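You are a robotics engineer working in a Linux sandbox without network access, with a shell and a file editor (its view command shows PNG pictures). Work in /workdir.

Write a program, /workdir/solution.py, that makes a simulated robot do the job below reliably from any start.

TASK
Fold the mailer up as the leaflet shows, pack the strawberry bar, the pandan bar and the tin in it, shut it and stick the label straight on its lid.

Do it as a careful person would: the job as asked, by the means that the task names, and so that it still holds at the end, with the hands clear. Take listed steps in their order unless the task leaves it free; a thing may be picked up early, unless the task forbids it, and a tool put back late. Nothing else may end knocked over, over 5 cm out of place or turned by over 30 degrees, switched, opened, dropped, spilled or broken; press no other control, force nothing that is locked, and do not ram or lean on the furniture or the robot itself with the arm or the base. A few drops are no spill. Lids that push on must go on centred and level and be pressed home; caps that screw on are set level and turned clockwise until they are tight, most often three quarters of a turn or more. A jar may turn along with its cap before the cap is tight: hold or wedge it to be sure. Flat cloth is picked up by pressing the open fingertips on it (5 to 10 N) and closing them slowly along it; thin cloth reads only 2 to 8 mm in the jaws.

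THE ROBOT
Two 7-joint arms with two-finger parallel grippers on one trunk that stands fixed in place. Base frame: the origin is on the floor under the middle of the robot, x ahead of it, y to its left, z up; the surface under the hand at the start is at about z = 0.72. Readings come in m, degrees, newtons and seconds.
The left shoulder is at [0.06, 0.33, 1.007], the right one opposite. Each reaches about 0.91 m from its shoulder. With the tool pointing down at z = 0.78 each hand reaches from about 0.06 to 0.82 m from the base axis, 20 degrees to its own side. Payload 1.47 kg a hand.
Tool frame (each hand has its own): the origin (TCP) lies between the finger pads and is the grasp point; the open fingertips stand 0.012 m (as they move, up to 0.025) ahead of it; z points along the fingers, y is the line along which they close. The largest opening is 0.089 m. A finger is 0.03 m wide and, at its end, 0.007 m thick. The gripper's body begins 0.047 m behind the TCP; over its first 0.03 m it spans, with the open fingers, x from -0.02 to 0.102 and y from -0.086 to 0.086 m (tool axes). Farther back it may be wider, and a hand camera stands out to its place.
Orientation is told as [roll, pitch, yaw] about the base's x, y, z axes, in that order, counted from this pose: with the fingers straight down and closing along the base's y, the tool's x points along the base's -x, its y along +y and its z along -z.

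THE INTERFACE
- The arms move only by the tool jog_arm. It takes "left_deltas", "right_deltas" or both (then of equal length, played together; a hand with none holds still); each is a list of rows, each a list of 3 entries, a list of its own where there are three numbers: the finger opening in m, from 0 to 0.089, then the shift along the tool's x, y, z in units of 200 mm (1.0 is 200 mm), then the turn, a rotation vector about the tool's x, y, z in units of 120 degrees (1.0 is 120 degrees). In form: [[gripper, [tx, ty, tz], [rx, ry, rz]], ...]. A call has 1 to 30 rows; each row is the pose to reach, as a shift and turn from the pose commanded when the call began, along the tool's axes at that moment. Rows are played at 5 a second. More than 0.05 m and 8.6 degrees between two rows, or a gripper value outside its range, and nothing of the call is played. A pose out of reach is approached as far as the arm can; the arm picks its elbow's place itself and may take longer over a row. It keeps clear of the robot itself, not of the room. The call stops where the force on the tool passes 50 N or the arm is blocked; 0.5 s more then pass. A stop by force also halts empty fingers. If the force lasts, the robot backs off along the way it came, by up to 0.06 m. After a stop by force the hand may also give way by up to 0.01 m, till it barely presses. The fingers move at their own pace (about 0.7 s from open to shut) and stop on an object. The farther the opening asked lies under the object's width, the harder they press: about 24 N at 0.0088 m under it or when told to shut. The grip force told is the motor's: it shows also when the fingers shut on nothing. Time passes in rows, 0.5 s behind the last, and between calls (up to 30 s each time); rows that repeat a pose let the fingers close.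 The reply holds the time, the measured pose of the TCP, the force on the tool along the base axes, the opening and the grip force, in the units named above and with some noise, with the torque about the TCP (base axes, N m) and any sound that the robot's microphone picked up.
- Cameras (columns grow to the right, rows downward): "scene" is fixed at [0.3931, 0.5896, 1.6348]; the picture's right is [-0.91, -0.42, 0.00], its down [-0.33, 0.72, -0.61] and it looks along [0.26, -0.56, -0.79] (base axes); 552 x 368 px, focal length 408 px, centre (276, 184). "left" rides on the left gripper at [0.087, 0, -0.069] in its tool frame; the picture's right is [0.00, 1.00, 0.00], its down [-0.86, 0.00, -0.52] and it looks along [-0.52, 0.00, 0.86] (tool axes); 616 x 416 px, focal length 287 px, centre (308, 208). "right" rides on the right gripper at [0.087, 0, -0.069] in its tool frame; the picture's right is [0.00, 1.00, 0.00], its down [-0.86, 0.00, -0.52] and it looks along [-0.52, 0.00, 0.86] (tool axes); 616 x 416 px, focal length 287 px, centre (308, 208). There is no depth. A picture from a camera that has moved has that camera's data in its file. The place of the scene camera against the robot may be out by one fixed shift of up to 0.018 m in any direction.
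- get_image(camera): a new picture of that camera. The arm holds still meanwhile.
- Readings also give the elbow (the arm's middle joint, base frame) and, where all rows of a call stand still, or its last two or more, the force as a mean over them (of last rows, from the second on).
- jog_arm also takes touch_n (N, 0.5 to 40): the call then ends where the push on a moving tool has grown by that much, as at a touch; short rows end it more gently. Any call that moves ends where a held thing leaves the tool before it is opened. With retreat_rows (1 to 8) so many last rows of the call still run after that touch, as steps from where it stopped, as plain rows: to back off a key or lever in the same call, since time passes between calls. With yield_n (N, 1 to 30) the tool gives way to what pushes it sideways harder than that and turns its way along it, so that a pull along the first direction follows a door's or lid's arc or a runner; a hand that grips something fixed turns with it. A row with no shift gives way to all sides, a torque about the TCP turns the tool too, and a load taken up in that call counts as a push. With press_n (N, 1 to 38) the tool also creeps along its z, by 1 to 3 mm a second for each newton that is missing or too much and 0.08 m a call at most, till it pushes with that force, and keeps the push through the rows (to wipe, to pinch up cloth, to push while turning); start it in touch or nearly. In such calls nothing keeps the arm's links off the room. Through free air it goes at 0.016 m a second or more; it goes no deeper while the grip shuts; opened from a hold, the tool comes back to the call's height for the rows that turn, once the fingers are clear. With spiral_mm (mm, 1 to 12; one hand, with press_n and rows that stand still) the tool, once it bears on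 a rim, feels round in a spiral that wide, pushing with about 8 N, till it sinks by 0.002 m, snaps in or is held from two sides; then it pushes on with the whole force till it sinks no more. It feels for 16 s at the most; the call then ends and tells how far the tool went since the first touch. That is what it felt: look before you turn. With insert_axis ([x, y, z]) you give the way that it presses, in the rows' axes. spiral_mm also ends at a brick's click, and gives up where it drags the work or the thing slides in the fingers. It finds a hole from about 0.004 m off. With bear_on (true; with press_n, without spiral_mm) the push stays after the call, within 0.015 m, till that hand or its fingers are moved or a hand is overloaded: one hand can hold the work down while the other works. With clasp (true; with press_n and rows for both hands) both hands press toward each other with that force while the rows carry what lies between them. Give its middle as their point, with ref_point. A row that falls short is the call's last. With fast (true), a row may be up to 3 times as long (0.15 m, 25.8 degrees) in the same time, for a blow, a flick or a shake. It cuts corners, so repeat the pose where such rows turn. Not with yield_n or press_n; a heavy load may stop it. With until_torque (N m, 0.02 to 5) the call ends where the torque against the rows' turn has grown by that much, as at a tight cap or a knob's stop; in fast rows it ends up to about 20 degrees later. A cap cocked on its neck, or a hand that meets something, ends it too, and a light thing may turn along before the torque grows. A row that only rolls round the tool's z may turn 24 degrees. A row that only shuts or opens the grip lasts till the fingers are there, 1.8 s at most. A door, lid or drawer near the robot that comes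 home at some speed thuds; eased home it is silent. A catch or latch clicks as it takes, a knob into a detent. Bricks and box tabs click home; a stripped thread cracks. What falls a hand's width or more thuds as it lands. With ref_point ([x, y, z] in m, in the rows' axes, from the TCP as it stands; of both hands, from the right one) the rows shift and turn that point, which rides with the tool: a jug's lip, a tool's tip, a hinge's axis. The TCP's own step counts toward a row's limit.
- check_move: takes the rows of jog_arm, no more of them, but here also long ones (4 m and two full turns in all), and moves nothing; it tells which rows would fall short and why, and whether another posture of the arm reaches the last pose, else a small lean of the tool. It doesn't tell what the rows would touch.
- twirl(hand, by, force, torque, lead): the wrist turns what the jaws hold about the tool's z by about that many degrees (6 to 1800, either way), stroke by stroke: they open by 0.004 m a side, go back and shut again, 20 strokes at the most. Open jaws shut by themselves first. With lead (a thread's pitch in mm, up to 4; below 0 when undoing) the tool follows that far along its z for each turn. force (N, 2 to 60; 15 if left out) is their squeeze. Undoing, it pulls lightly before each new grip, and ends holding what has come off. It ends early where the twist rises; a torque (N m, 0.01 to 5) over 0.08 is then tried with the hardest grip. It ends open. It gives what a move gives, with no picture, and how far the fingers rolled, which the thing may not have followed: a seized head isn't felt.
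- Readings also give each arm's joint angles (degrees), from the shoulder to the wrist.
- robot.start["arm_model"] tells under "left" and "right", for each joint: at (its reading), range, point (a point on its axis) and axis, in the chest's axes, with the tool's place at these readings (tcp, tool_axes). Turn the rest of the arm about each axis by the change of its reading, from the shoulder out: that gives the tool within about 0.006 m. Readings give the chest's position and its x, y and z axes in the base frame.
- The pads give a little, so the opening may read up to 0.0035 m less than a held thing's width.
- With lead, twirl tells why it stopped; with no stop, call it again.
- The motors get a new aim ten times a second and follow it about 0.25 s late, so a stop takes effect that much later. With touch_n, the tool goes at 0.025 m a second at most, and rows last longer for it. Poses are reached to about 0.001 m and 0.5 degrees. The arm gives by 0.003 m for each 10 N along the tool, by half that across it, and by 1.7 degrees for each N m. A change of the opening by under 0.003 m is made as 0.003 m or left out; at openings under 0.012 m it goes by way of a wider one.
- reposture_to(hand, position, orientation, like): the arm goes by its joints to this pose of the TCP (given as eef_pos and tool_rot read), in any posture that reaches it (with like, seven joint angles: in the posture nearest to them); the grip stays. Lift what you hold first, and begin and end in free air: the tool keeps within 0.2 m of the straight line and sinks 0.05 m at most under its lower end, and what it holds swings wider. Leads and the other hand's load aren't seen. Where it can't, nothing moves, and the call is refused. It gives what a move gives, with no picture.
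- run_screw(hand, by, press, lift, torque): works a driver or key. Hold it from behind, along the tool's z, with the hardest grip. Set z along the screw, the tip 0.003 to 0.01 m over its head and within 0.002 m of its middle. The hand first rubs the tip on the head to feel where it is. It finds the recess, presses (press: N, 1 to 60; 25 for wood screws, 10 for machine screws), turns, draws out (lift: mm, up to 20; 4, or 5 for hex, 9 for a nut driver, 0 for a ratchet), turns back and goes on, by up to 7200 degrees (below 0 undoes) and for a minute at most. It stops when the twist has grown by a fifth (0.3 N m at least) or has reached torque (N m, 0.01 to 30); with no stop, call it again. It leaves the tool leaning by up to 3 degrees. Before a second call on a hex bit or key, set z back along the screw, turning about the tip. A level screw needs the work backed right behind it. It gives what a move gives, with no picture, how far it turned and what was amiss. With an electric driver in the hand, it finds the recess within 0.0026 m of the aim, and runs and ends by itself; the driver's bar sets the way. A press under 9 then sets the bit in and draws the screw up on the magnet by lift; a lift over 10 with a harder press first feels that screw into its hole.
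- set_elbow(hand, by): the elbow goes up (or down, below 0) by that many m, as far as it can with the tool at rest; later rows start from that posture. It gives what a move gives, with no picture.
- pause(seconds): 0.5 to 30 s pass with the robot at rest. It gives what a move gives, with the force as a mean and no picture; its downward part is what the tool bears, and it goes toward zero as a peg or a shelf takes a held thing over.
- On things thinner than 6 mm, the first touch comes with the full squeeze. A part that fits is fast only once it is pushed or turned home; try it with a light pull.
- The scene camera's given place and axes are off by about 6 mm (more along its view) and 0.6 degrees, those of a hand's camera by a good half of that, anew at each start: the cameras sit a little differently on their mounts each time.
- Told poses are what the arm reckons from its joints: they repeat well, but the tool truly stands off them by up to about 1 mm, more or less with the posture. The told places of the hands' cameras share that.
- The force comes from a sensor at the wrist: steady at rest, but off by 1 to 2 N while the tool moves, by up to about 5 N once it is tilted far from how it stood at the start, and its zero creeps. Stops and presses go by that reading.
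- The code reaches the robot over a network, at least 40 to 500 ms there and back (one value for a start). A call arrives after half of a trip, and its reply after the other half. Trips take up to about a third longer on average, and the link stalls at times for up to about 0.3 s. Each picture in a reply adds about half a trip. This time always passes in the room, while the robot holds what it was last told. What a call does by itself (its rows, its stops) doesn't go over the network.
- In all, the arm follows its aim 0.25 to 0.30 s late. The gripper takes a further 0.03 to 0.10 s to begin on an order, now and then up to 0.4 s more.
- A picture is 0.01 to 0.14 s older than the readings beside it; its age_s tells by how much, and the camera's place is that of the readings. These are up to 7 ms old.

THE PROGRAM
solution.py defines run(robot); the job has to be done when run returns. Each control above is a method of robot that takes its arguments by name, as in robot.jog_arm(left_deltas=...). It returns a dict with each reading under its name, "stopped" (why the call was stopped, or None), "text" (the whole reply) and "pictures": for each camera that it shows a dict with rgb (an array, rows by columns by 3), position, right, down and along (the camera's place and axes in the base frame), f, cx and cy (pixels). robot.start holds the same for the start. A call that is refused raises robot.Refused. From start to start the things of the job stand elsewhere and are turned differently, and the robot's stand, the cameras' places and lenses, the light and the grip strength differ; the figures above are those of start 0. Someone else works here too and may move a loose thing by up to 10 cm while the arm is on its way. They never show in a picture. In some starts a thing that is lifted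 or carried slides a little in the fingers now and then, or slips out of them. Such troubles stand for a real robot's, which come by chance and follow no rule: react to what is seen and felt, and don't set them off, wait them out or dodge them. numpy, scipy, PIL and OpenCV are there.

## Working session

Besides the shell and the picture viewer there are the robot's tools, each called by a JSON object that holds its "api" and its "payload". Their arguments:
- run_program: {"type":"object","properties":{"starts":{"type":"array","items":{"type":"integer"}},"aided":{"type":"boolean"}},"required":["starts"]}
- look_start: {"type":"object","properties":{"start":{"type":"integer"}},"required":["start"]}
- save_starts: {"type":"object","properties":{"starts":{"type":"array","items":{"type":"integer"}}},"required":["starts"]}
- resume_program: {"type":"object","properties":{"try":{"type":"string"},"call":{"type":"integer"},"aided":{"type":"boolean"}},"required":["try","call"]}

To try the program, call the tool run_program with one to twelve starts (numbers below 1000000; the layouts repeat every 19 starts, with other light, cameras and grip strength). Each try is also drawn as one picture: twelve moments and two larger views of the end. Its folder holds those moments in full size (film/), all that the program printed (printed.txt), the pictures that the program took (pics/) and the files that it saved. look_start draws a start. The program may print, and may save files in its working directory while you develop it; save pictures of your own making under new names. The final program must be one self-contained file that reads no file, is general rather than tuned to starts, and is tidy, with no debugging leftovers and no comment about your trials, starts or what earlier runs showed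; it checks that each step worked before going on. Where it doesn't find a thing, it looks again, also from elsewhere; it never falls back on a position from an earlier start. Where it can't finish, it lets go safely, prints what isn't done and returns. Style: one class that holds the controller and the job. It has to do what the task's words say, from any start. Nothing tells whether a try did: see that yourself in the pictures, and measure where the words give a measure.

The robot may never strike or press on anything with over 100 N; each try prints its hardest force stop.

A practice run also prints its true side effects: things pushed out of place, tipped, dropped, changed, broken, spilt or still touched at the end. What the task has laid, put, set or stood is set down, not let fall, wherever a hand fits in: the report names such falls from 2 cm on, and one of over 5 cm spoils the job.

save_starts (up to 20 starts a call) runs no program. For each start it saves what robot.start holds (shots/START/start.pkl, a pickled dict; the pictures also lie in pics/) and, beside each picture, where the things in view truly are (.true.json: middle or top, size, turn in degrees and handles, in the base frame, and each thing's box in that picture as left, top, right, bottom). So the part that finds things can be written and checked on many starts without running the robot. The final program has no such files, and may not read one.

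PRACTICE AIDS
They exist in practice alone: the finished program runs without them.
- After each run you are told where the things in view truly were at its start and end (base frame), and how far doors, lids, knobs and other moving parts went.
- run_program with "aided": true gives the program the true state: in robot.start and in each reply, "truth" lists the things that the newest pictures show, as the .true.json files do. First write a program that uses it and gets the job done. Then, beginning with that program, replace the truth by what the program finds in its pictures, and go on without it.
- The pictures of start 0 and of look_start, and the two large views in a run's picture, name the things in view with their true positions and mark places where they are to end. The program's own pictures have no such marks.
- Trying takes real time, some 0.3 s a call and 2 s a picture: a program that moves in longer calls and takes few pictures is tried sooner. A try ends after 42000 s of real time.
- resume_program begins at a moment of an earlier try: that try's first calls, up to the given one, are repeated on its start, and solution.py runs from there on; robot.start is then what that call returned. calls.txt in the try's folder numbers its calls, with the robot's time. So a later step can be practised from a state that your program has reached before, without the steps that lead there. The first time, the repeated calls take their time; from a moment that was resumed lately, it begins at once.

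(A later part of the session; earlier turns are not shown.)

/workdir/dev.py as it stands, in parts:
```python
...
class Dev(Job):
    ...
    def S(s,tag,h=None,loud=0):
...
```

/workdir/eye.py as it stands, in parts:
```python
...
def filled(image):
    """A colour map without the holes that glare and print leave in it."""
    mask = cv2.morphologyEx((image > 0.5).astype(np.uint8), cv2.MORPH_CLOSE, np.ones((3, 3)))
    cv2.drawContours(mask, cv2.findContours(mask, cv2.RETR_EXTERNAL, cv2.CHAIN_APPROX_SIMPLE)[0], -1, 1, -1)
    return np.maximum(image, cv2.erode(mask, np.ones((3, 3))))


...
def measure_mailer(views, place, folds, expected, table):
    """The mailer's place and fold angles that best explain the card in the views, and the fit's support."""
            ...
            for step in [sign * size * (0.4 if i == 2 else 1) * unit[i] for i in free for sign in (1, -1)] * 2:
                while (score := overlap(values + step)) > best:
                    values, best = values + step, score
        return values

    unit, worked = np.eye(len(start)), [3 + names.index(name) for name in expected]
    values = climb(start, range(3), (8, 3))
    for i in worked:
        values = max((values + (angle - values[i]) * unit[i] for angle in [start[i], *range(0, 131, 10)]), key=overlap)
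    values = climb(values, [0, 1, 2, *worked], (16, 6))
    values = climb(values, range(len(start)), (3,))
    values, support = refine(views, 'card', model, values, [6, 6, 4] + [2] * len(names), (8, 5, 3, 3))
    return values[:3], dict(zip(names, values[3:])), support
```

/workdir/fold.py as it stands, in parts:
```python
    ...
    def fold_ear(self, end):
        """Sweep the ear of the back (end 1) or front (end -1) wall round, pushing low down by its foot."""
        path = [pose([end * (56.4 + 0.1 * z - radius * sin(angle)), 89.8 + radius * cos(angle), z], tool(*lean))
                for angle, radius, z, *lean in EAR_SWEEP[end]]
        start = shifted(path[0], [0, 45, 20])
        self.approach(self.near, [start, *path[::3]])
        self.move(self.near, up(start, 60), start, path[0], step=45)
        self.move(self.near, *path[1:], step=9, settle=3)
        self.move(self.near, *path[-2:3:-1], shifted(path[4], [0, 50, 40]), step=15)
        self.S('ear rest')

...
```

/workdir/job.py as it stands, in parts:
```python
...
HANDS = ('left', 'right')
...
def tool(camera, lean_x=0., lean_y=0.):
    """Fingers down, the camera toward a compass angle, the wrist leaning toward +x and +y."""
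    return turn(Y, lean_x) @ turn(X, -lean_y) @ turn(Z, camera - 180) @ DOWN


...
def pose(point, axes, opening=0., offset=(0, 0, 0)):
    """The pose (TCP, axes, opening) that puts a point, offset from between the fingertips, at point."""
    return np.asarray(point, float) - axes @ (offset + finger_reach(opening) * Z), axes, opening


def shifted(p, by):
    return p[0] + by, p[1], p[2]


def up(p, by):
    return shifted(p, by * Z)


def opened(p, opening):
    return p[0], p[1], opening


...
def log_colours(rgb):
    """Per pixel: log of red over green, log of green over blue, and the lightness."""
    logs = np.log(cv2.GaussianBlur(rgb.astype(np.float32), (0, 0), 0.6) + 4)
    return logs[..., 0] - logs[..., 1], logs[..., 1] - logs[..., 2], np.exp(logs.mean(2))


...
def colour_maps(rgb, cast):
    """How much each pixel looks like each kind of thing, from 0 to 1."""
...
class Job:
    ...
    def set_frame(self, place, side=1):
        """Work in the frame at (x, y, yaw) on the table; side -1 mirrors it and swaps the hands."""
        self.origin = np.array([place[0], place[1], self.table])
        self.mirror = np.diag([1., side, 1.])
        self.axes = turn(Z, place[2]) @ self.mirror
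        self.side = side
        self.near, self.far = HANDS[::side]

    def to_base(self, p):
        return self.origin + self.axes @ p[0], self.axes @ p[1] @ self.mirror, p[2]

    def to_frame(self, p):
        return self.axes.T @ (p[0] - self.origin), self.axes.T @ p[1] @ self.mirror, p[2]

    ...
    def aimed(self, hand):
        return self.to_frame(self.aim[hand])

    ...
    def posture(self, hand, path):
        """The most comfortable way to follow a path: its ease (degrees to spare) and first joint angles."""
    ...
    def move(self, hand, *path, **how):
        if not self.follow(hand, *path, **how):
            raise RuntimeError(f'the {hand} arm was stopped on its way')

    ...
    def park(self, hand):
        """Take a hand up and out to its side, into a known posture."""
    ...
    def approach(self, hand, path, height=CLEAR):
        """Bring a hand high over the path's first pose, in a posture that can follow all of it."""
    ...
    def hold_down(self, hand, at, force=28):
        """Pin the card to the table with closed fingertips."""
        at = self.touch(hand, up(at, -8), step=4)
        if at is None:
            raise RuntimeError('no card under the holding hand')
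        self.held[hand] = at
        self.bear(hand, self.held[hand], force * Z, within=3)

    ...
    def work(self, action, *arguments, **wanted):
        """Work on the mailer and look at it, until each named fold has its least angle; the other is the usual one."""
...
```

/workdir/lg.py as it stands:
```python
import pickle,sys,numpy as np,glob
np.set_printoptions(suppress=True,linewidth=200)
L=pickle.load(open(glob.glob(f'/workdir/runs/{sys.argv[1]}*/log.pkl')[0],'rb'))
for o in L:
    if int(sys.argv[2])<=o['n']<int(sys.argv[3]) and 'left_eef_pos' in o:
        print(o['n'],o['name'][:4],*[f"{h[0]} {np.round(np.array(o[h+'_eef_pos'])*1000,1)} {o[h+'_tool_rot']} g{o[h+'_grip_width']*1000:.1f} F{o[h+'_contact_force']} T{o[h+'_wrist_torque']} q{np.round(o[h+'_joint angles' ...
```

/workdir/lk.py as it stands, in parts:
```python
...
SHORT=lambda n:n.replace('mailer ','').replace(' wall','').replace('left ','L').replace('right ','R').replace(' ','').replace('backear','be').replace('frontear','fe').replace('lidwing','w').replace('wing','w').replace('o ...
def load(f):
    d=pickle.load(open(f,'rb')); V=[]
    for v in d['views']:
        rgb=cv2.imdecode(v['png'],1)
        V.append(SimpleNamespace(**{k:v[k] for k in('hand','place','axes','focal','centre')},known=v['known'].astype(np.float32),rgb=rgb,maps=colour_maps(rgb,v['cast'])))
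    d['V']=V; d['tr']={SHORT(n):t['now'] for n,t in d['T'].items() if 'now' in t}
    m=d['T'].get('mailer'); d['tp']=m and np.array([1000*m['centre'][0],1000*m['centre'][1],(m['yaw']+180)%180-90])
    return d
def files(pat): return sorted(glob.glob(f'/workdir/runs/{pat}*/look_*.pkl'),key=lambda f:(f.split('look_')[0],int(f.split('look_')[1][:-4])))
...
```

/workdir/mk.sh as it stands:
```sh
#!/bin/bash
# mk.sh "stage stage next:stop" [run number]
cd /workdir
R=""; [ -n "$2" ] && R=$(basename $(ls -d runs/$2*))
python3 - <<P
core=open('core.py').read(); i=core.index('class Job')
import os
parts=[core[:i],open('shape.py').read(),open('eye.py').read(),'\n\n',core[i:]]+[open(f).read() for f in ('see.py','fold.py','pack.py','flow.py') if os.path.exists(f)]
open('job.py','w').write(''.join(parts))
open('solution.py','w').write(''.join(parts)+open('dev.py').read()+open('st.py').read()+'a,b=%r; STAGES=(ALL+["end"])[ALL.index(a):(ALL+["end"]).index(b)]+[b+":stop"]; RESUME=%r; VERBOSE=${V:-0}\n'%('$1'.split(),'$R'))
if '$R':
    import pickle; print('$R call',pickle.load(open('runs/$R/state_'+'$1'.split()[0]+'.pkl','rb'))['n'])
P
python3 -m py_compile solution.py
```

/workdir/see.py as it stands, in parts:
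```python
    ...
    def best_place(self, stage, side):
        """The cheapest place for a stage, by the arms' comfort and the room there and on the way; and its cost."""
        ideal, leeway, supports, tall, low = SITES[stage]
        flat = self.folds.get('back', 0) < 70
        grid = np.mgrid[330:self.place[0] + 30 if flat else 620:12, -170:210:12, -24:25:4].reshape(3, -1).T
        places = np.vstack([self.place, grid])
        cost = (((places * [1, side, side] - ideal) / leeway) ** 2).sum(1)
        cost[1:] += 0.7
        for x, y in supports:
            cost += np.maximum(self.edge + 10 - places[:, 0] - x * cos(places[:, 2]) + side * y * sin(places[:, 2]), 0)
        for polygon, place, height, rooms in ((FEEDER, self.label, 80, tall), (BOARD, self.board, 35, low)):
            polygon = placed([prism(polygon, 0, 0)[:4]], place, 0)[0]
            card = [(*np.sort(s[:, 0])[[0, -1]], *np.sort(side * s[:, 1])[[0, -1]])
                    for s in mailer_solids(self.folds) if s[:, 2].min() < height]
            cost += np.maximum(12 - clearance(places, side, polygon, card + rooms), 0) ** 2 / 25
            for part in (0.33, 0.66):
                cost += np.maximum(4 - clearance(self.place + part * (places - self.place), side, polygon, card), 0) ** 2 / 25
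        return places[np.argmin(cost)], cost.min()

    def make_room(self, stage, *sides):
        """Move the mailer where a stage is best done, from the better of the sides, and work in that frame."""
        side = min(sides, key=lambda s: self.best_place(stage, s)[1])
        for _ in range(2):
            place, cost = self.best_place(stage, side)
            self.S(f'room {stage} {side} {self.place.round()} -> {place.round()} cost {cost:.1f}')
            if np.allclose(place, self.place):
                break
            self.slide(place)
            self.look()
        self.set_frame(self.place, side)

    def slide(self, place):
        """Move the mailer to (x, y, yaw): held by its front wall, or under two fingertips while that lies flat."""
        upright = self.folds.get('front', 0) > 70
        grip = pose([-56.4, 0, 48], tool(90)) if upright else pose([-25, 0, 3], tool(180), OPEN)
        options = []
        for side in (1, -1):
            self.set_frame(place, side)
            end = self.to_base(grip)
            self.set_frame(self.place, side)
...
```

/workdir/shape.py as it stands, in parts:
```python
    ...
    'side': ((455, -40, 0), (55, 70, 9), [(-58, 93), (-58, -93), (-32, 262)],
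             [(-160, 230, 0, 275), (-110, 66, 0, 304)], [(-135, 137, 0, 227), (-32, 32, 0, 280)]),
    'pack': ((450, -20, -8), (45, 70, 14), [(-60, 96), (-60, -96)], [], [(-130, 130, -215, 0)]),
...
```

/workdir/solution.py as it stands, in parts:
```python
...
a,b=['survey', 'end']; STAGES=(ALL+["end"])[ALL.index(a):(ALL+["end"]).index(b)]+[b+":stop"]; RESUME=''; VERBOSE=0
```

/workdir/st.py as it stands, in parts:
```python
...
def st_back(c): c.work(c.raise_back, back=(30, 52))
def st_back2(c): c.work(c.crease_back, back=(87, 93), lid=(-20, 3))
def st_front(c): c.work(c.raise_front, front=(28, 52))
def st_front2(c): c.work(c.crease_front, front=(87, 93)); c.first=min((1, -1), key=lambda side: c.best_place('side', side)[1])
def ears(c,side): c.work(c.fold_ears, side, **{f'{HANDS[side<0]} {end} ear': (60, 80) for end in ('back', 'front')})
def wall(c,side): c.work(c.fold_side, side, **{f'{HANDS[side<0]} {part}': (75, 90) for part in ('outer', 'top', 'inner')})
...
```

```bash
cd /workdir && ls runs/067_start38/pics | awk -F_ '$1>440 && $1<560' | grep png | tr '\n' ' '; cat up.py
```

```text
475_left.png 478_right.png 489_left.png 493_right.png 497_right.png 501_right.png 505_right.png 512_right.png 524_right.png 528_right.png 533_right.png 540_right.png 552_right.png 556_right.png import sys
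from PIL import Image
# usage: up.py out scale cols rot files...
out=sys.argv[1]; sc=float(sys.argv[2]); cols=int(sys.argv[3]); rot=int(sys.argv[4]); fs=sys.argv[5:]
from PIL import ImageDraw
ims=[Image.open(f).convert('RGB').rotate(rot,expand=True) for f in fs]
ims=[i.resize((int(i.width*sc),int(i.height*sc)),Image.LANCZOS) for i in ims]
w=max(i.width for i in ims); h=max(i.height for i in ims)
W=Image.new('RGB',(w*min(cols,len(ims)),h*((len(ims)+cols-1)//cols)))
for j,i in enumerate(ims):
    ImageDraw.Draw(i).text((3,3),fs[j].split('/')[-1],fill=(255,255,0))
    W.paste(i,(w*(j%cols),h*(j//cols)))
W.save(out)
```

```bash
cd /workdir/runs/067_start38/pics && python3 ../../../up.py /workdir/v/a.png 0.75 3 0 493_right.png 497_right.png 501_right.png 505_right.png 512_right.png 524_right.png
```

```text
(no output)
```

View /workdir/v/a.png

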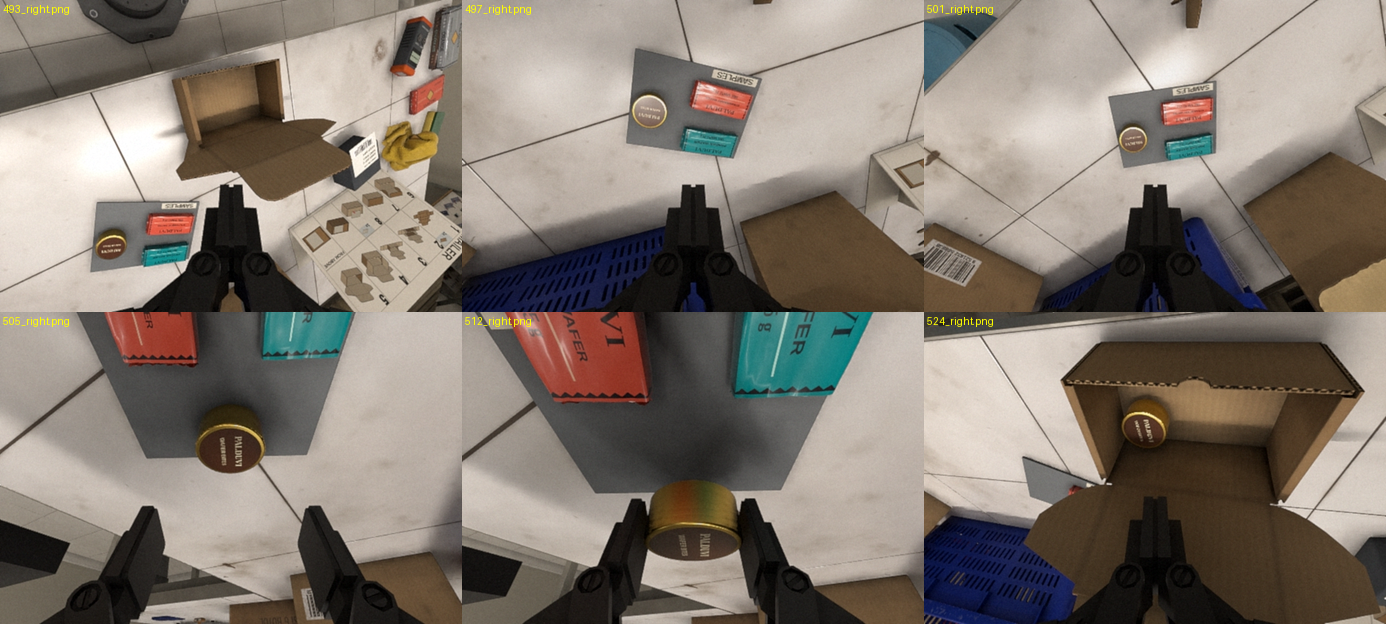

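```bash
cd /workdir && python3 - <<'E'
exec(open('/workdir/lk.py').read())
d=load('/workdir/runs/067_start38/look_439.pkl'); cast=d['views'][1]['cast']
rows=[]
for f,(x,y) in (('497',(250,148)),('501',(278,186))):
    rgb=cv2.imread(f'/workdir/runs/067_start38/pics/{f}_right.png')[...,::-1]
    red,yel,light=log_colours(rgb); red-=cast[0]; yel-=cast[1]
    brown=1.53*red+2.53*yel; m=colour_maps(rgb,cast)
    c=lambda a:cv2.resize(a[y-40:y+40,x-40:x+40],None,fx=4,fy=4,interpolation=cv2.INTER_NEAREST)
    g=lambda a:np.dstack([c((255*np.clip(a,0,1)).astype(np.uint8))]*3)
    rows.append(np.hstack([c(np.ascontiguousarray(rgb))[...,::-1],g(brown),g(m['tin']),g(m['strawberry bar'])]))
    print(np.round(brown[y,x-30:x+30:2],2))
cv2.imwrite('/workdir/v/a.png',np.vstack(rows))
E
```

```text
[ 0.  -0.   0.   0.9  0.9  0.6  0.2  0.2  0.2  0.2  0.2  0.2  0.2  0.2  0.2  0.2  0.2  0.2  0.2  0.3  0.3  0.2  0.3  0.3  0.3  0.3  0.5  0.4 -0.1 -0.1]
[-0.  -0.  -0.   0.   0.   0.2  1.   1.1  0.8  0.5  0.5  0.5  0.5  0.5  0.5  0.5  0.5  0.6  0.5  0.6  0.6  0.5  0.6  1.2  1.1  0.5 -0.1 -0.2 -0.2 -0.1]
```

View /workdir/v/a.png

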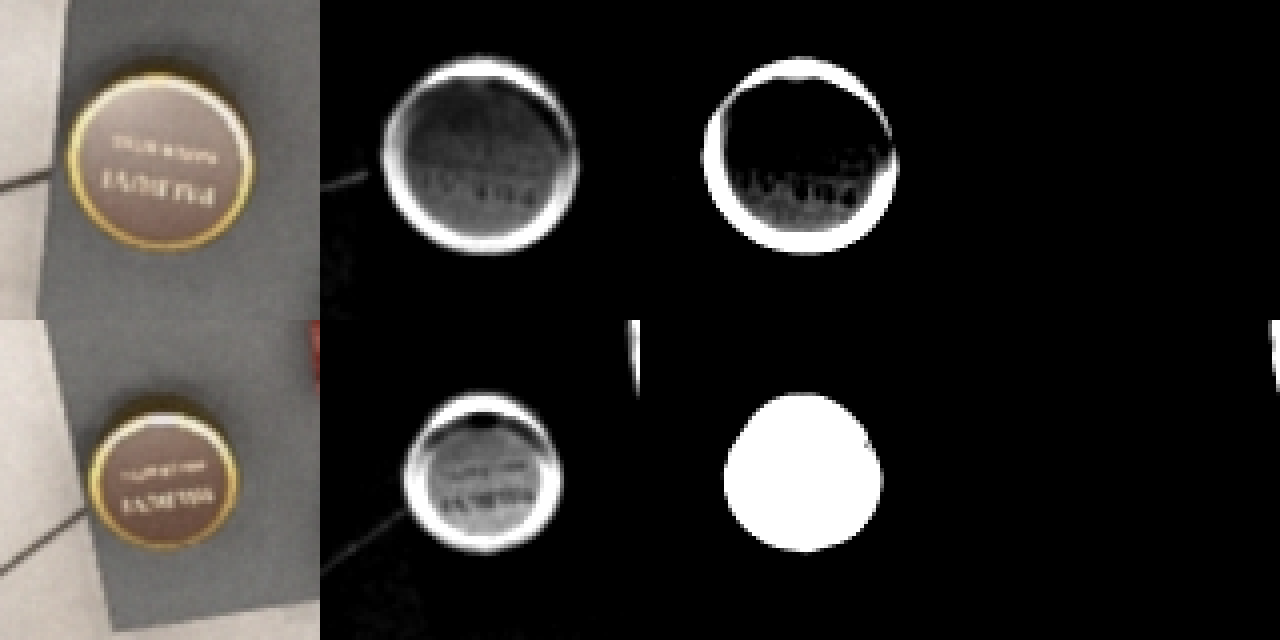

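```bash
cd /workdir && python3 - <<'E'
import re
def sub(f,a,b,n=1):
    s=open(f).read(); assert s.count(a)>=1,(f,a); open(f,'w').write(s.replace(a,b) if n==0 else s.replace(a,b,n))
sub('eye.py',"""    cv2.drawContours(mask, cv2.findContours(mask, cv2.RETR_EXTERNAL, cv2.CHAIN_APPROX_SIMPLE)[0], -1, 1, -1)
""","""    for contour in cv2.findContours(mask, cv2.RETR_EXTERNAL, cv2.CHAIN_APPROX_SIMPLE)[0]:
        cv2.fillPoly(mask, [cv2.convexHull(contour) if np.ptp(contour, axis=0).max() < 130 else contour], 1)
""")
sub('eye.py',"""        values = max((values + (angle - values[i]) * unit[i] for angle in [start[i], *range(0, 131, 10)]), key=overlap)
""","""        angles = [start[i], *range(-50 if names[i - 3].endswith(('ear', 'tuck')) else 0, 131, 10)]
        values = max((values + (angle - values[i]) * unit[i] for angle in angles), key=overlap)
""")
s=open('see.py').read(); i=s.index('    def slide(self')
s=s[:i]+'''    def drag(self, place):
        """Slide the mailer to (x, y, yaw) under both hands, which bear on its flat side panels."""
        ends = {}
        for side in (1, -1):
            options = []
            for camera in (215, 180, 145):
                start = pose([10, 150, 5], tool(camera, -8, 25))
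                self.set_frame(place, side)
                end = self.to_base(start)
                self.set_frame(self.place, side)
                options.append((self.posture(self.near, [up(start, 300), start, self.to_frame(end)])[0], start, end))
            _, start, end = max(options, key=lambda option: option[0])
            self.approach(self.near, [start, self.to_frame(end)])
            ends[self.near] = self.to_base(start), end
        self.set_frame((0, 0, 0))
        start, end = ({h: self.to_frame(ends[h][i]) for h in HANDS} for i in (0, 1))
        self.move('left', up(start['left'], 10), other=[up(start['right'], 10)], step=45)
        for hand in HANDS:
            self.hold_down(hand, start[hand], 13)
        sunk = {h: self.aimed(h)[0] - start[h][0] for h in HANDS}
        self.held = {}
        self.move('left', shifted(end['left'], sunk['left']), other=[shifted(end['right'], sunk['right'])], step=12, angle=3, settle=1)
        self.S('dragged')
        self.move('left', up(end['left'], 10), other=[up(end['right'], 10)], step=8)

    def carry(self, place):
        """Move the mailer to (x, y, yaw) by its upright front wall."""
        grip, options = pose([-56.4, 0, 48], tool(90)), []
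        for side in (1, -1):
            self.set_frame(place, side)
            end = self.to_base(grip)
            self.set_frame(self.place, side)
            end = self.to_frame(end)
            options.append((self.posture(self.near, [up(grip, 300), grip, end])[0], side, end))
        _, side, end = max(options, key=lambda option: option[0])
        self.set_frame(self.place, side)
        hand = self.near
        self.park(self.far)
        self.approach(hand, [grip, end])
        self.move(hand, opened(up(grip, 70), 44), step=45)
        self.move(hand, opened(grip, 44), step=20)
        self.move(hand, grip, settle=1)
        self.move(hand, up(grip, 1), up(end, 1), end, step=10, angle=3)
        self.move(hand, opened(end, 30), opened(up(end, 60), 30))
'''
s=s.replace("""            self.slide(place)
""","""            (self.carry if self.folds.get('front', 0) > 70 else self.drag)(place)
            self.place = place
""")
s=s.replace("""        flat = self.folds.get('back', 0) < 70
""","""        flat = self.folds.get('back', 0) < 70
        if self.folds.get('front', 0) < 70:
            supports = supports + [(10, 150), (10, -150)]
""")
open('see.py','w').write(s)
sub('fold.py',"""        start = shifted(path[0], [0, 45, 20])
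        self.approach(self.near, [start, *path[::3]])
        self.move(self.near, up(start, 60), start, path[0], step=45)
        self.move(self.near, *path[1:], step=9, settle=3)
""","""        behind = shifted(path[0], [26 * end, 0, 0])
        start = shifted(behind, [0, 45, 20])
        self.approach(self.near, [start, behind, *path[::3]])
        self.move(self.near, up(start, 60), start, behind, step=45)
        self.move(self.near, *path, step=9, settle=3)
""")
sub('shape.py','(-135, 137, 0, 227)','(-150, 150, 0, 227)')
E
cat > st.py.new <<'E'
E
rm st.py.new; python3 - <<'E'
def sub(f,a,b):
    s=open(f).read(); assert a in s,(f,a); open(f,'w').write(s.replace(a,b))
sub('/workdir/st.py',"c.work(c.crease_back, back=(87, 93), lid=(-20, 3))","c.work(c.crease_back, back=(87, 93), lid=(-20, 0), tuck=(-60,0), **{h+' back ear':(-90,-37) for h in HANDS})")
sub('/workdir/st.py',"c.work(c.crease_front, front=(87, 93))","c.work(c.crease_front, front=(87, 93), **{h+' front ear':(-90,-33) for h in HANDS})")
E
./mk.sh "survey end"; cat > t19.py <<'E'
exec(open('/workdir/lk.py').read())
# ears: re-measure with truth-ish prior
for f in files('067'):
    d=load(f)
    ex=d['expected'] or {}
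    if not any('ear' in k for k in ex): continue
    folds={**{h+' back ear':-37 for h in HANDS},**{h+' front ear':-33 for h in HANDS},'tuck':0,**{k:v for k,v in d['folds'].items() if 'ear' not in k}}
    for k in list(folds):
        if 'ear' in k and k not in ex: folds[k]=d['tr'].get(SHORT(k),folds[k])
    t=time.process_time(); p,fo,s=measure_mailer(d['V'],d['place'],folds,ex,720)
    print(f[14:],f'{time.process_time()-t:.1f}s {s:.2f}',p-d['tp'],*[f"{SHORT(k)}={v:.0f}({d['tr'].get(SHORT(k),0):.0f})" for k,v in fo.items()])
E
python3 t19.py
```

```text
067_start38/look_278.pkl 0.3s 0.89 [0.2 1.8 0. ] Lbe=-39(-37) Rbe=-42(-39) Lfe=-30(-29) Rfe=80(82) tuck=-2(-12) back=86(86) lid=-4(-0) front=83(83)
067_start38/look_375.pkl 0.3s 0.92 [ 0.9  2.5 -0.1] Lbe=80(79) Rbe=-53(-50) Lfe=80(82) Rfe=89(90) tuck=-3(-12) back=81(80) lid=-5(-0) front=92(90) Ro=90(90) Rtop=89(89) Ri=90(91)
067_start46/look_284.pkl 0.3s 0.86 [-0.3  1.4 -0. ] Lbe=-41(-38) Rbe=-42(-40) Lfe=-33(-33) Rfe=80(84) tuck=-3(-17) back=85(84) lid=-11(-5) front=83(84)
067_start46/look_352.pkl 0.3s 0.95 [0.3 0.9 0.1] Lbe=-35(-34) Rbe=-51(-49) Lfe=-33(-33) Rfe=89(90) tuck=-16(-17) back=79(79) lid=-6(-6) front=91(90) Ro=90(90) Rtop=89(88) Ri=90(91)
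```

{"api": "run_program", "payload": {"starts": [38,46], "aided": true}}

```text
start 38: the program ran to its end; ended at 1135 s after 532 calls; force stops 1, the hardest at 50 N; side effects: none; picture: runs/068_start38/film.png
truly, at the start (base frame, m): mailer middle [0.498, 0.005, 0.721], turned -72.0 degrees; strawberry bar middle [0.67, -0.221, 0.735], turned -121.0 degrees; mailer inside top [0.501, 0.006, 0.723], turned -72.0 degrees; pandan bar middle [0.735, -0.257, 0.735], turned -118.0 degrees; tin middle [0.65, -0.333, 0.738], turned -119.0 degrees; label middle [0.713, 0.31, 0.795], turned -79.0 degrees; mailer left lid wing middle [0.641, 0.167, 0.721], turned to 0.0 degrees (shut 90.0, open 0.0); label feeder middle [0.75, 0.317, 0.757], turned -79.0 degrees; mailer left back ear middle [0.55, 0.143, 0.721], turned to 0.0 degrees (shut 90.0, open 0.0); mailer lid middle [0.675, 0.062, 0.721], turned to 0.0 degrees (shut 90.0, open 0.0); mailer tuck flap middle [0.76, 0.09, 0.721], turned to -0.0 degrees (shut 90.0, open 0.0); mailer back wall middle [0.587, 0.034, 0.721], turned to -0.0 degrees (shut 90.0, open 0.0); mailer left wall top middle [0.445, 0.169, 0.721], turned to 0.0 degrees (shut 90.0, open 0.0); mailer left outer wall middle [0.457, 0.13, 0.721], turned to -0.0 degrees (shut 90.0, open 0.0); mailer left inner wall middle [0.433, 0.207, 0.721], turned to 0.0 degrees (shut 90.0, open 0.0); mailer right lid wing middle [0.708, -0.042, 0.721], turned to 0.0 degrees (shut 90.0, open 0.0)
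truly, at the end (base frame, m): mailer middle [0.462, -0.029, 0.721], turned -94.0 degrees; strawberry bar middle [0.468, -0.006, 0.732], turned -5.0 degrees; mailer inside top [0.466, -0.029, 0.723], turned -94.0 degrees; pandan bar middle [0.735, -0.257, 0.735], turned -118.0 degrees; tin middle [0.485, -0.089, 0.735], turned 2.0 degrees; label middle [0.713, 0.31, 0.795], turned -79.0 degrees; mailer tuck flap middle [0.518, -0.032, 0.94], turned to -0.1 degrees (shut 90.0, open 0.0); mailer right lid wing middle [0.511, -0.142, 0.851], turned to 0.0 degrees (shut 90.0, open 0.0); mailer lid middle [0.518, -0.032, 0.851], turned to 0.8 degrees (shut 90.0, open 0.0); barcode reader middle [0.49, 0.59, 0.742], turned -30.0 degrees; mailer right wall top middle [0.456, -0.119, 0.796], turned to 90.6 degrees (shut 90.0, open 0.0); mailer left lid wing middle [0.525, 0.078, 0.851], turned to -0.7 degrees (shut 90.0, open 0.0); mailer right outer wall middle [0.456, -0.122, 0.759], turned to 89.6 degrees (shut 90.0, open 0.0); mailer right inner wall middle [0.456, -0.115, 0.76], turned to 88.8 degrees (shut 90.0, open 0.0); mailer left wall top middle [0.467, 0.061, 0.796], turned to 93.7 degrees (shut 90.0, open 0.0); near empty carton flap middle [0.929, -0.135, 1.004], turned to 212.0 degrees (shut 0.0, open 190.0)
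truly, parts that move: mailer left lid wing turns from 90 (shut) to 0 (open) degrees: 0 at the start, -0.8 to 12 on the way, -0.7 at the end; mailer left back ear turns from 90 (shut) to 0 (open) degrees: 0 at the start, -71.8 to 152.8 on the way, 89.5 at the end; mailer lid turns from 90 (shut) to 0 (open) degrees: 0 at the start, -0.2 to 10.8 on the way, 0.8 at the end; mailer tuck flap turns from 90 (shut) to 0 (open) degrees: -0 at the start, -0.1 to -0 on the way, -0.1 at the end; mailer back wall turns from 90 (shut) to 0 (open) degrees: -0 at the start, -0 to 160.6 on the way, 89.6 at the end; mailer left wall top turns from 90 (shut) to 0 (open) degrees: 0 at the start, -0.2 to 98.1 on the way, 93.7 at the end; mailer left outer wall turns from 90 (shut) to 0 (open) degrees: -0 at the start, -0.2 to 90.3 on the way, 89.7 at the end; mailer left inner wall turns from 90 (shut) to 0 (open) degrees: 0 at the start, 0 to 109.1 on the way, 85.7 at the end
survey 0.92 0.92 [497.5   7.4  17.8   0.5   0.    3.5   0.1  -0.2  -0.3   1.1  -1.6  -1.3
  -0.1  -0.3   0.2]
edge 383 board [ 677. -268.   60.] 0.73
label [715.3 312.2  11.5] 0.74 0.76
room back 1 [497.   7.  18.] -> [426.  34.  16.] cost 1.2
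look@60 s0.92 err [-0.8  1.4  0.3] 
look@90 s0.90 err [-0.5  2.6 -0.4] back=34(34)
look@114 s0.89 err [-0.7  2.4  0.5] back=95(96) lid=3(1) tuck=-2(0) Lbe=-36(-36) Rbe=-37(-36)
room front -1 [436.  29.  16.] -> [546.  22.   0.] cost 1.4
look@135 s0.93 err [-0.6  1.6 -0.3] 
room front -1 [528.  20.   1.] -> [546.  22.   0.] cost 1.4
look@154 s0.93 err [-0.   1.2  0.2] 
look@188 s0.93 err [-0.2  1.4 -0.4] front=-1(1)
room front -1 [542.  21.   1.] -> [546.  22.   0.] cost 1.4
look@207 s0.93 err [-0.7  1.5  0.1] 
look@238 s0.96 err [-0.6  1.5  0. ] front=35(36)
look@261 s0.96 err [-0.2  1.6 -0. ] front=92(92) Lfe=-29(-29) Rfe=-29(-29)
room side -1 [552.  23.   2.] -> [462.  34.   0.] cost 0.7
look@276 s0.96 err [0.4 1.6 0. ] 
look@305 s0.93 err [ 0.2  1.7 -0. ] Rbe=86(81) Rfe=80(85)
  !338 heard: click, click
look@358 s0.92 err [-0.3  1.2 -0.2] Ro=91(90) Rtop=90(91) Ri=90(89)
room side 1 [461.  35.  -0.] -> [462. -50.   0.] cost 0.7
look@373 s0.94 err [0.5 2.4 0. ] 
look@402 s0.94 err [ 0.3  1.  -0. ] Lbe=81(81) Lfe=80(82)
  !435 heard: click, click
look@452 s0.96 err [ 0.3  1.3 -0.2] Lo=90(90) Ltop=90(94) Li=90(86)
room pack 1 [463. -49.  -0.] -> [462. -26.  -4.] cost 0.9
look@467 s0.95 err [-0.   1.4 -0.1] 
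  !518 stopped in row 4 (right hand): the force on the tool passed its limit at 50 N (the readings are from after the stop); the commanded pose is now the me
STOP: F -0.4 -0.0 -0.1 g 0/0 | 
Trying again: the right arm was stopped on its way.
Trying again: the strawberry bar is not in sight.
Trying again: the strawberry bar is not in sight.
GAVE UP the right arm cannot reach its work

start 46: the program ran to its end; ended at 902 s after 471 calls; force stops 3, the hardest at 68 N; side effects: none; picture: runs/068_start46/film.png
truly, at the start (base frame, m): mailer middle [0.415, 0.062, 0.721], turned -90.0 degrees; strawberry bar middle [0.591, -0.286, 0.735], turned 170.0 degrees; mailer inside top [0.419, 0.062, 0.723], turned -90.0 degrees; pandan bar middle [0.58, -0.359, 0.735], turned 173.0 degrees; tin middle [0.479, -0.305, 0.738], turned 172.0 degrees; label middle [0.549, 0.342, 0.795], turned -88.0 degrees; mailer back wall middle [0.509, 0.061, 0.721], turned to -0.0 degrees (shut 90.0, open 0.0); mailer left back ear middle [0.508, 0.177, 0.721], turned to 0.0 degrees (shut 90.0, open 0.0); mailer left outer wall middle [0.415, 0.193, 0.721], turned to -0.0 degrees (shut 90.0, open 0.0); mailer lid middle [0.601, 0.061, 0.721], turned to -0.0 degrees (shut 90.0, open 0.0); mailer left lid wing middle [0.601, 0.171, 0.721], turned to 0.0 degrees (shut 90.0, open 0.0); mailer left wall top middle [0.416, 0.234, 0.721], turned to 0.0 degrees (shut 90.0, open 0.0); mailer right back ear middle [0.507, -0.054, 0.721], turned to 0.0 degrees (shut 90.0, open 0.0); mailer front wall middle [0.321, 0.062, 0.721], turned to 0.0 degrees (shut 90.0, open 0.0); mailer left front ear middle [0.323, 0.178, 0.721], turned to -0.0 degrees (shut 90.0, open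 0.0); mailer left inner wall middle [0.416, 0.274, 0.721], turned to 0.0 degrees (shut 90.0, open 0.0)
truly, at the end (base frame, m): mailer middle [0.45, 0.021, 0.721], turned -98.0 degrees; strawberry bar middle [0.591, -0.286, 0.735], turned 170.0 degrees; mailer inside top [0.454, 0.02, 0.723], turned -98.0 degrees; pandan bar middle [0.58, -0.359, 0.735], turned 173.0 degrees; tin middle [0.464, -0.032, 0.735], turned -11.0 degrees; label middle [0.549, 0.342, 0.795], turned -88.0 degrees; label feeder middle [0.586, 0.343, 0.757], turned -88.0 degrees; mailer right lid wing middle [0.492, -0.096, 0.851], turned to 0.0 degrees (shut 90.0, open 0.0); mailer left lid wing middle [0.523, 0.122, 0.851], turned to -0.3 degrees (shut 90.0, open 0.0); mailer tuck flap middle [0.508, 0.013, 0.94], turned to 0.7 degrees (shut 90.0, open 0.0); mailer left wall top middle [0.462, 0.11, 0.796], turned to 91.8 degrees (shut 90.0, open 0.0); mailer left outer wall middle [0.463, 0.113, 0.759], turned to 89.6 degrees (shut 90.0, open 0.0); mailer right wall top middle [0.437, -0.068, 0.796], turned to 93.4 degrees (shut 90.0, open 0.0); near empty carton flap middle [0.779, -0.135, 1.004], turned to 212.0 degrees (shut 0.0, open 190.0); mailer lid middle [0.507, 0.013, 0.851], turned to 0.0 degrees (shut 90.0, open 0.0); mailer right outer wall middle [0.437, -0.072, 0.759], turned to 89.6 degrees (shut 90.0, open 0.0)
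truly, parts that move: mailer back wall turns from 90 (shut) to 0 (open) degrees: -0 at the start, -0 to 160.5 on the way, 89.4 at the end; mailer left back ear turns from 90 (shut) to 0 (open) degrees: 0 at the start, -71.6 to 153.3 on the way, 89.5 at the end; mailer left outer wall turns from 90 (shut) to 0 (open) degrees: -0 at the start, -0 to 90.3 on the way, 89.6 at the end; mailer lid turns from 90 (shut) to 0 (open) degrees: -0 at the start, -0 to 10.1 on the way, 0 at the end; mailer left lid wing turns from 90 (shut) to 0 (open) degrees: 0 at the start, -0.3 to 11.9 on the way, -0.3 at the end; mailer left wall top turns from 90 (shut) to 0 (open) degrees: 0 at the start, -0.2 to 98 on the way, 91.8 at the end; mailer right back ear turns from 90 (shut) to 0 (open) degrees: 0 at the start, -71.6 to 153.6 on the way, 89.5 at the end; mailer front wall turns from 90 (shut) to 0 (open) degrees: 0 at the start, 0 to 159.7 on the way, 90 at the end
survey 0.90 0.97 [414.5  63.   -0.4   4.3   1.4  -4.1   0.2   0.3   0.3   3.1  -2.5   3.5
  -0.2   0.2  -0.4]
edge 232 board [ 544. -307.  170.] 0.77
label [550.7 342.6   1.8] 0.71 0.68
room back 1 [414.  63.  -0.] -> [402.  46.  12.] cost 0.7
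look@60 s0.95 err [ 0.1  0.6 -0.6] 
look@89 s0.90 err [ 0.2  1.5 -0.4] back=33(33)
look@113 s0.92 err [ 0.   1.2 -0.4] back=95(96) lid=3(1) tuck=-1(0) Lbe=-34(-36) Rbe=-38(-36)
room front -1 [403.  49.  10.] -> [450.  46.   4.] cost 1.1
look@133 s0.93 err [0.2 0.5 0. ] 
  !136 stopped in row 4 (left hand): the force on the tool passed its limit at 61 N (the readings are from after the stop); the commanded pose is now the mea
STOP: F 0.4 -0.8 0.3 g 0/22 | back=90
Looking again: the left arm was stopped on its way.
look@151 s0.93 err [-0.1  1.4  0.3] front=-0(-0)
  !154 stopped in row 5 (left hand): the force on the tool passed its limit at 68 N (the readings are from after the stop); the commanded pose is now the mea
STOP: F -0.3 0.1 1.5 g 0/0 | back=86
Looking again: the left arm was stopped on its way.
look@169 s0.93 err [ 0.4  1.3 -0.5] front=-0(0)
look@204 s0.94 err [ 0.5  1.5 -0.5] front=33(34)
look@227 s0.94 err [-0.2  1.5 -0.4] front=93(93) Lfe=-32(-33) Rfe=-33(-33)
room side -1 [452.  49.   9.] -> [438.  82.   0.] cost 1.2
look@242 s0.90 err [ 0.3  0.9 -0. ] 
look@271 s0.92 err [ 0.1  1.4 -0. ] Rbe=80(80) Rfe=80(82)
  !303 heard: click, click
look@320 s0.91 err [-0.2  1.9 -0.2] Ro=90(90) Rtop=90(94) Ri=90(86)
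room side 1 [439.  84.  -0.] -> [450. -38.   0.] cost 0.7
look@335 s0.94 err [-0.5  1.5 -0.2] 
look@364 s0.98 err [-0.5  1.4 -0.2] Lbe=81(81) Lfe=80(83)
  !399 heard: click, click
look@418 s1.00 err [-0.5  0.8 -0.4] Lo=90(90) Ltop=90(92) Li=90(88)
room pack 1 [450. -37.  -0.] -> [450.  22.  -8.] cost 1.1
look@433 s0.99 err [-0.4  1.4 -0.3] 
  !457 stopped in row 11 (right hand): the force on the tool passed its limit at 50 N (the readings are from after the stop); the commanded pose is now the m
STOP: F 0.3 0.2 0.2 g 0/0 | 
Trying again: the right arm was stopped on its way.
Trying again: the tin is not in sight.
Trying again: the tin is not in sight.
GAVE UP the tin is not in sight
```

```bash
cd /workdir && sed -n '/== front @/,/== front2/p' runs/068_start38/trace.txt | cut -c1-130;  sed -n '/== tin @/,$p' runs/068_start38/trace.txt | cut -c1-130; echo; sed -n '/== front @/,/== front2/p' runs/068_start46/trace.txt | cut -c1-130; sed -n '/== tin @/,$p' runs/068_start46/trace.txt | cut -c1-130; python3 lg.py 068_start46 134 137 left;  python3 lg.py 068_start46 453 458 right; python3 lg.py 068_start38 514 519 right; ls runs/068_start46/pics/*scene.png runs/068_start38/pics/*scene.png
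```

```text
== front @114 t=233
114 room front -1 [436.  29.  16.] -> [546.  22.   0.] cost 1.4
126 dragged: F -3.5 -0.2 8.4 g 0/17 | Lbe=-36 Rbe=-36 | 517 24 2 -84.0 t0
look@135 s0.93 err [-0.6  1.6 -0.3] 
135 room front -1 [528.  20.   1.] -> [546.  22.   0.] cost 1.4
145 dragged: F -9.1 0.2 18.3 g 0/17 |  | 538 19 1 -90.0 t0
look@154 s0.93 err [-0.   1.2  0.2] 
172 edge [ 2.2 -0.   0.7]: F -8.4 -3.3 2.7 g 89/0 | back=83
174 scooped: F -7.7 1.9 0.3 g 89/0 | 
176 front up: F -0.4 -0.2 -0.2 g 22/0 | 
look@188 s0.93 err [-0.2  1.4 -0.4] front=-1(1)
188 room front -1 [542.  21.   1.] -> [546.  22.   0.] cost 1.4
198 dragged: F -8.6 -0.6 18.2 g 0/17 |  | 543 20 1 -89.0 t0
look@207 s0.93 err [-0.7  1.5  0.1] 
207 room front -1 [543.  21.   0.] -> [543.  21.   0.] cost 1.0
222 edge [ 1.5 -0.   0.3]: F -7.3 -4.2 1.7 g 89/0 | 
224 scooped: F -6.2 2.3 -0.2 g 89/0 | front=6
226 front up: F -3.3 -0.3 -0.5 g 23/1 | front=87
look@238 s0.96 err [-0.6  1.5  0. ] front=35(36)
== front2 @238 t=519
== tin @452 t=978
452 room pack 1 [463. -49.  -0.] -> [462. -26.  -4.] cost 0.9
look@467 s0.95 err [-0.   1.4 -0.1] 
467 room pack 1 [462. -26.  -4.] -> [462. -26.  -4.] cost 0.2
471 spot tin [ 650. -332.    1.] 0.68 0.92 err [0.4 0.9]: F -0.2 0.1 0.1 g 0/17 |  | 462 -27 1 -94.0 t0
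476 spot tin [ 650. -332.   -0.] 0.69 0.66 err [-0.   0.9]: F -0.2 0.0 0.2 g 76/0 |  | 462 -27 1 -94.0 t0
480 grip: F -0.3 0.0 0.4 g 52/5 |  | 462 -27 1 -94.0 t0
481 lifted: F -0.3 0.0 -0.2 g 52/4 |  | 462 -27 1 -94.0 t0
486 low: F -0.2 -0.0 -0.4 g 52/5 | Li=86
487 down 0.0: F 0.0 -0.5 3.7 g 52/5 | 
491 pushed: F -0.4 -0.1 0.0 g 0/16 | 
== bar1 @494 t=1070
498 spot str [ 672. -219.   59.] 0.91 0.95 err [1.8 1.8]: F -0.1 -0.1 0.0 g 0/16 |  | 461 -28 1 -94.0 t0
503 spot str [ 672. -219.   59.] 0.93 0.60 err [1.7 2.3]: F 0.0 -0.1 0.0 g 66/0 | back=90 | 461 -28 1 -94.0 t0
507 grip: F -0.1 -0.1 0.1 g 42/5 |  | 461 -28 1 -94.0 t0
508 lifted: F -0.1 0.0 -0.2 g 42/6 |  | 461 -28 1 -94.0 t0
513 low: F -0.1 -0.1 -0.2 g 42/6 | 
514 down 0.0: F -0.2 -1.2 3.0 g 42/5 | 
518 STOP: F -0.4 -0.0 -0.1 g 0/0 | 
526 spot str [ 758. -355.   48.] 0.21 0.00 err [ 290.5 -348.6]: F -0.2 -0.1 0.1 g 0/17 |  | 462 -29 1 -94.0 t0
529 spot str [1069. -445.  167.] 0.39 0.35 err [ 601.  -438.6]: F 0.0 -0.1 0.0 g 0/17 |  | 462 -29 1 -94.0 t0
532 spot str [ 920. -433.   90.] 0.55 0.39 err [ 451.6 -426.6]: F 0.0 -0.1 0.2 g 0/16 |  | 462 -29 1 -94.0 t0

== front @113 t=203
113 room front -1 [403.  49.  10.] -> [450.  46.   4.] cost 1.1
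124 dragged: F -7.6 1.9 15.5 g 0/23 | Lbe=-36 Rbe=-36 | 438 46 2 -85.0 t0
look@133 s0.93 err [0.2 0.5 0. ] 
133 room front -1 [440.  46.   5.] -> [440.  46.   5.] cost 0.5
136 STOP: F 0.4 -0.8 0.3 g 0/22 | back=90
look@151 s0.93 err [-0.1  1.4  0.3] front=-0(-0)
151 room front -1 [441.  46.   5.] -> [441.  46.   5.] cost 0.5
154 STOP: F -0.3 0.1 1.5 g 0/0 | back=86
look@169 s0.93 err [ 0.4  1.3 -0.5] front=-0(0)
169 room front -1 [441.  46.   6.] -> [441.  46.   6.] cost 0.6
188 edge [ 3.6 -0.   0.2]: F -7.1 -2.8 1.4 g 89/0 | back=83 | 3 1 1 -83.0 t0
190 scooped: F -4.2 1.9 -0.3 g 89/0 | front=4 | 3 1 1 -83.0 t0
192 front up: F -2.8 -0.7 -0.8 g 23/2 | front=85 | 3 1 1 -83.0 t0
look@204 s0.94 err [ 0.5  1.5 -0.5] front=33(34)
== front2 @204 t=397
== tin @418 t=808
418 room pack 1 [450. -37.  -0.] -> [450.  22.  -8.] cost 1.1
look@433 s0.99 err [-0.4  1.4 -0.3] 
433 room pack 1 [450.  22.  -8.] -> [450.  22.  -8.] cost 0.4
437 spot tin [ 479. -304.   -0.] 0.91 1.00 err [0.2 0.9]: F 0.1 -0.1 0.3 g 0/23 |  | 450 21 1 -98.0 t0
442 spot tin [ 479. -305.    5.] 0.68 0.91 err [ 0.2 -0.5]: F 0.6 -0.1 0.2 g 76/0 |  | 450 21 1 -98.0 t0
446 grip: F 0.5 0.0 0.5 g 52/18 |  | 450 21 1 -98.0 t0
447 lifted: F 0.3 -0.2 -0.2 g 52/17 |  | 450 21 1 -98.0 t0
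452 low: F 0.1 -0.1 0.1 g 52/18 | Li=88
453 down -0.0: F -0.0 0.1 0.6 g 52/18 | 
457 STOP: F 0.3 0.2 0.2 g 0/0 | 
465 spot tin [ 822. -209.    0.] 0.43 0.10 err [ 357.9 -176.6]: F 0.2 -0.1 0.0 g 0/23 |  | 450 21 1 -98.0 t0
468 spot tin [ 825. -207.   -0.] 0.42 0.10 err [ 361.4 -175.4]: F 0.1 -0.1 0.3 g 0/22 | Ltop=92 | 450 21 1 -98.0 t0
471 spot tin [ 845. -209.   -0.] 0.42 0.25 err [ 380.9 -177.2]: F 0.3 0.0 0.1 g 0/22 |  | 450 21 1 -98.0 t0
134 repo l [ 456.2  204.7 1069.3] [-26.4, 12.6, 9.0] g0.0 F[0.4, 0.4, 0.2] T[-0.04, 0.06, -0.02] q[ 120  -89  -52  111  -52  104 -103]
135 repo l [ 450.8   72.2 1049.4] [0.0, -22.1, -84.8] g0.0 F[0.0, 0.2, 0.2] T[-0.01, -0.01, 0.0] q[ 29 -12  -3 120  21  61 112]
136 jog_ l [452.1  71.5 946.5] [0.1, -22.0, -85.0] g0.0 F[0.3, 0.8, 0.3] T[-0.07, 0.03, -0.02] q[ 29  -6  -2 132  26  46 105]
453 jog_ r [465.9  12.3 752.9] [0.2, -18.1, -8.4] g52.0 F[0.0, 0.1, 0.6] T[-0.01, 0.05, 0.01] q[ 33  28   9 122 -45  25 -90]
454 jog_ r [464.9  12.  753.2] [0.2, -18.1, -8.4] g56.8 F[0.2, 0.0, 0.2] T[0.01, 0.04, 0.01] q[ 33  28   9 122 -45  25 -90]
455 jog_ r [465.4  11.7 780. ] [0.2, -18.0, -8.4] g56.8 F[0.3, 0.1, 0.2] T[-0.01, 0.07, 0.0] q[ 31  24  11 123 -42  28 -94]
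456 jog_ r [470.3  49.2 782.3] [1.4, -18.0, -8.4] g0.0 F[0.2, -0.2, 0.1] T[0.03, 0.04, 0.02] q[ 33  28  13 117 -41  30 -94]
457 jog_ r [466.4  13.6 761.4] [-12.8, -18.5, -8.0] g0.0 F[0.3, 0.2, 0.2] T[-0.01, 0.06, -0.01] q[ 37  31  10 112 -41  45 -92]
514 jog_ r [443.8 -12.8 748. ] [0.0, -3.1, -4.4] g42.0 F[-0.3, -1.2, 3.0] T[0.02, -0.03, 0.01] q[  40   26    0  124   -5   28 -131]
515 jog_ r [443.5 -12.7 751.6] [-0.1, -3.1, -4.1] g46.4 F[-0.1, -0.2, 0.1] T[0.04, -0.02, 0.01] q[  39   25    1  124   -5   29 -132]
516 jog_ r [443.2 -14.1 771.3] [-0.1, -3.0, -4.1] g46.4 F[0.0, -0.2, -0.1] T[0.04, 0.02, 0.0] q[  39   22    1  125   -5   31 -132]
517 jog_ r [457.4 -47.5 775.6] [-1.2, -10.0, -4.0] g0.0 F[-0.2, -0.1, 0.0] T[0.04, -0.02, 0.01] q[  42   19   -5  131  -14   25 -126]
518 jog_ r [457.6 -47.  757.9] [-1.4, -10.0, -4.0] g0.0 F[-0.4, 0.0, -0.1] T[0.03, -0.05, 0.02] q[  42   22   -5  130  -15   22 -125]
runs/068_start38/pics/000_scene.png
runs/068_start38/pics/577_scene.png
runs/068_start46/pics/000_scene.png
runs/068_start46/pics/170_scene.png
runs/068_start46/pics/190_scene.png
runs/068_start46/pics/512_scene.png
```

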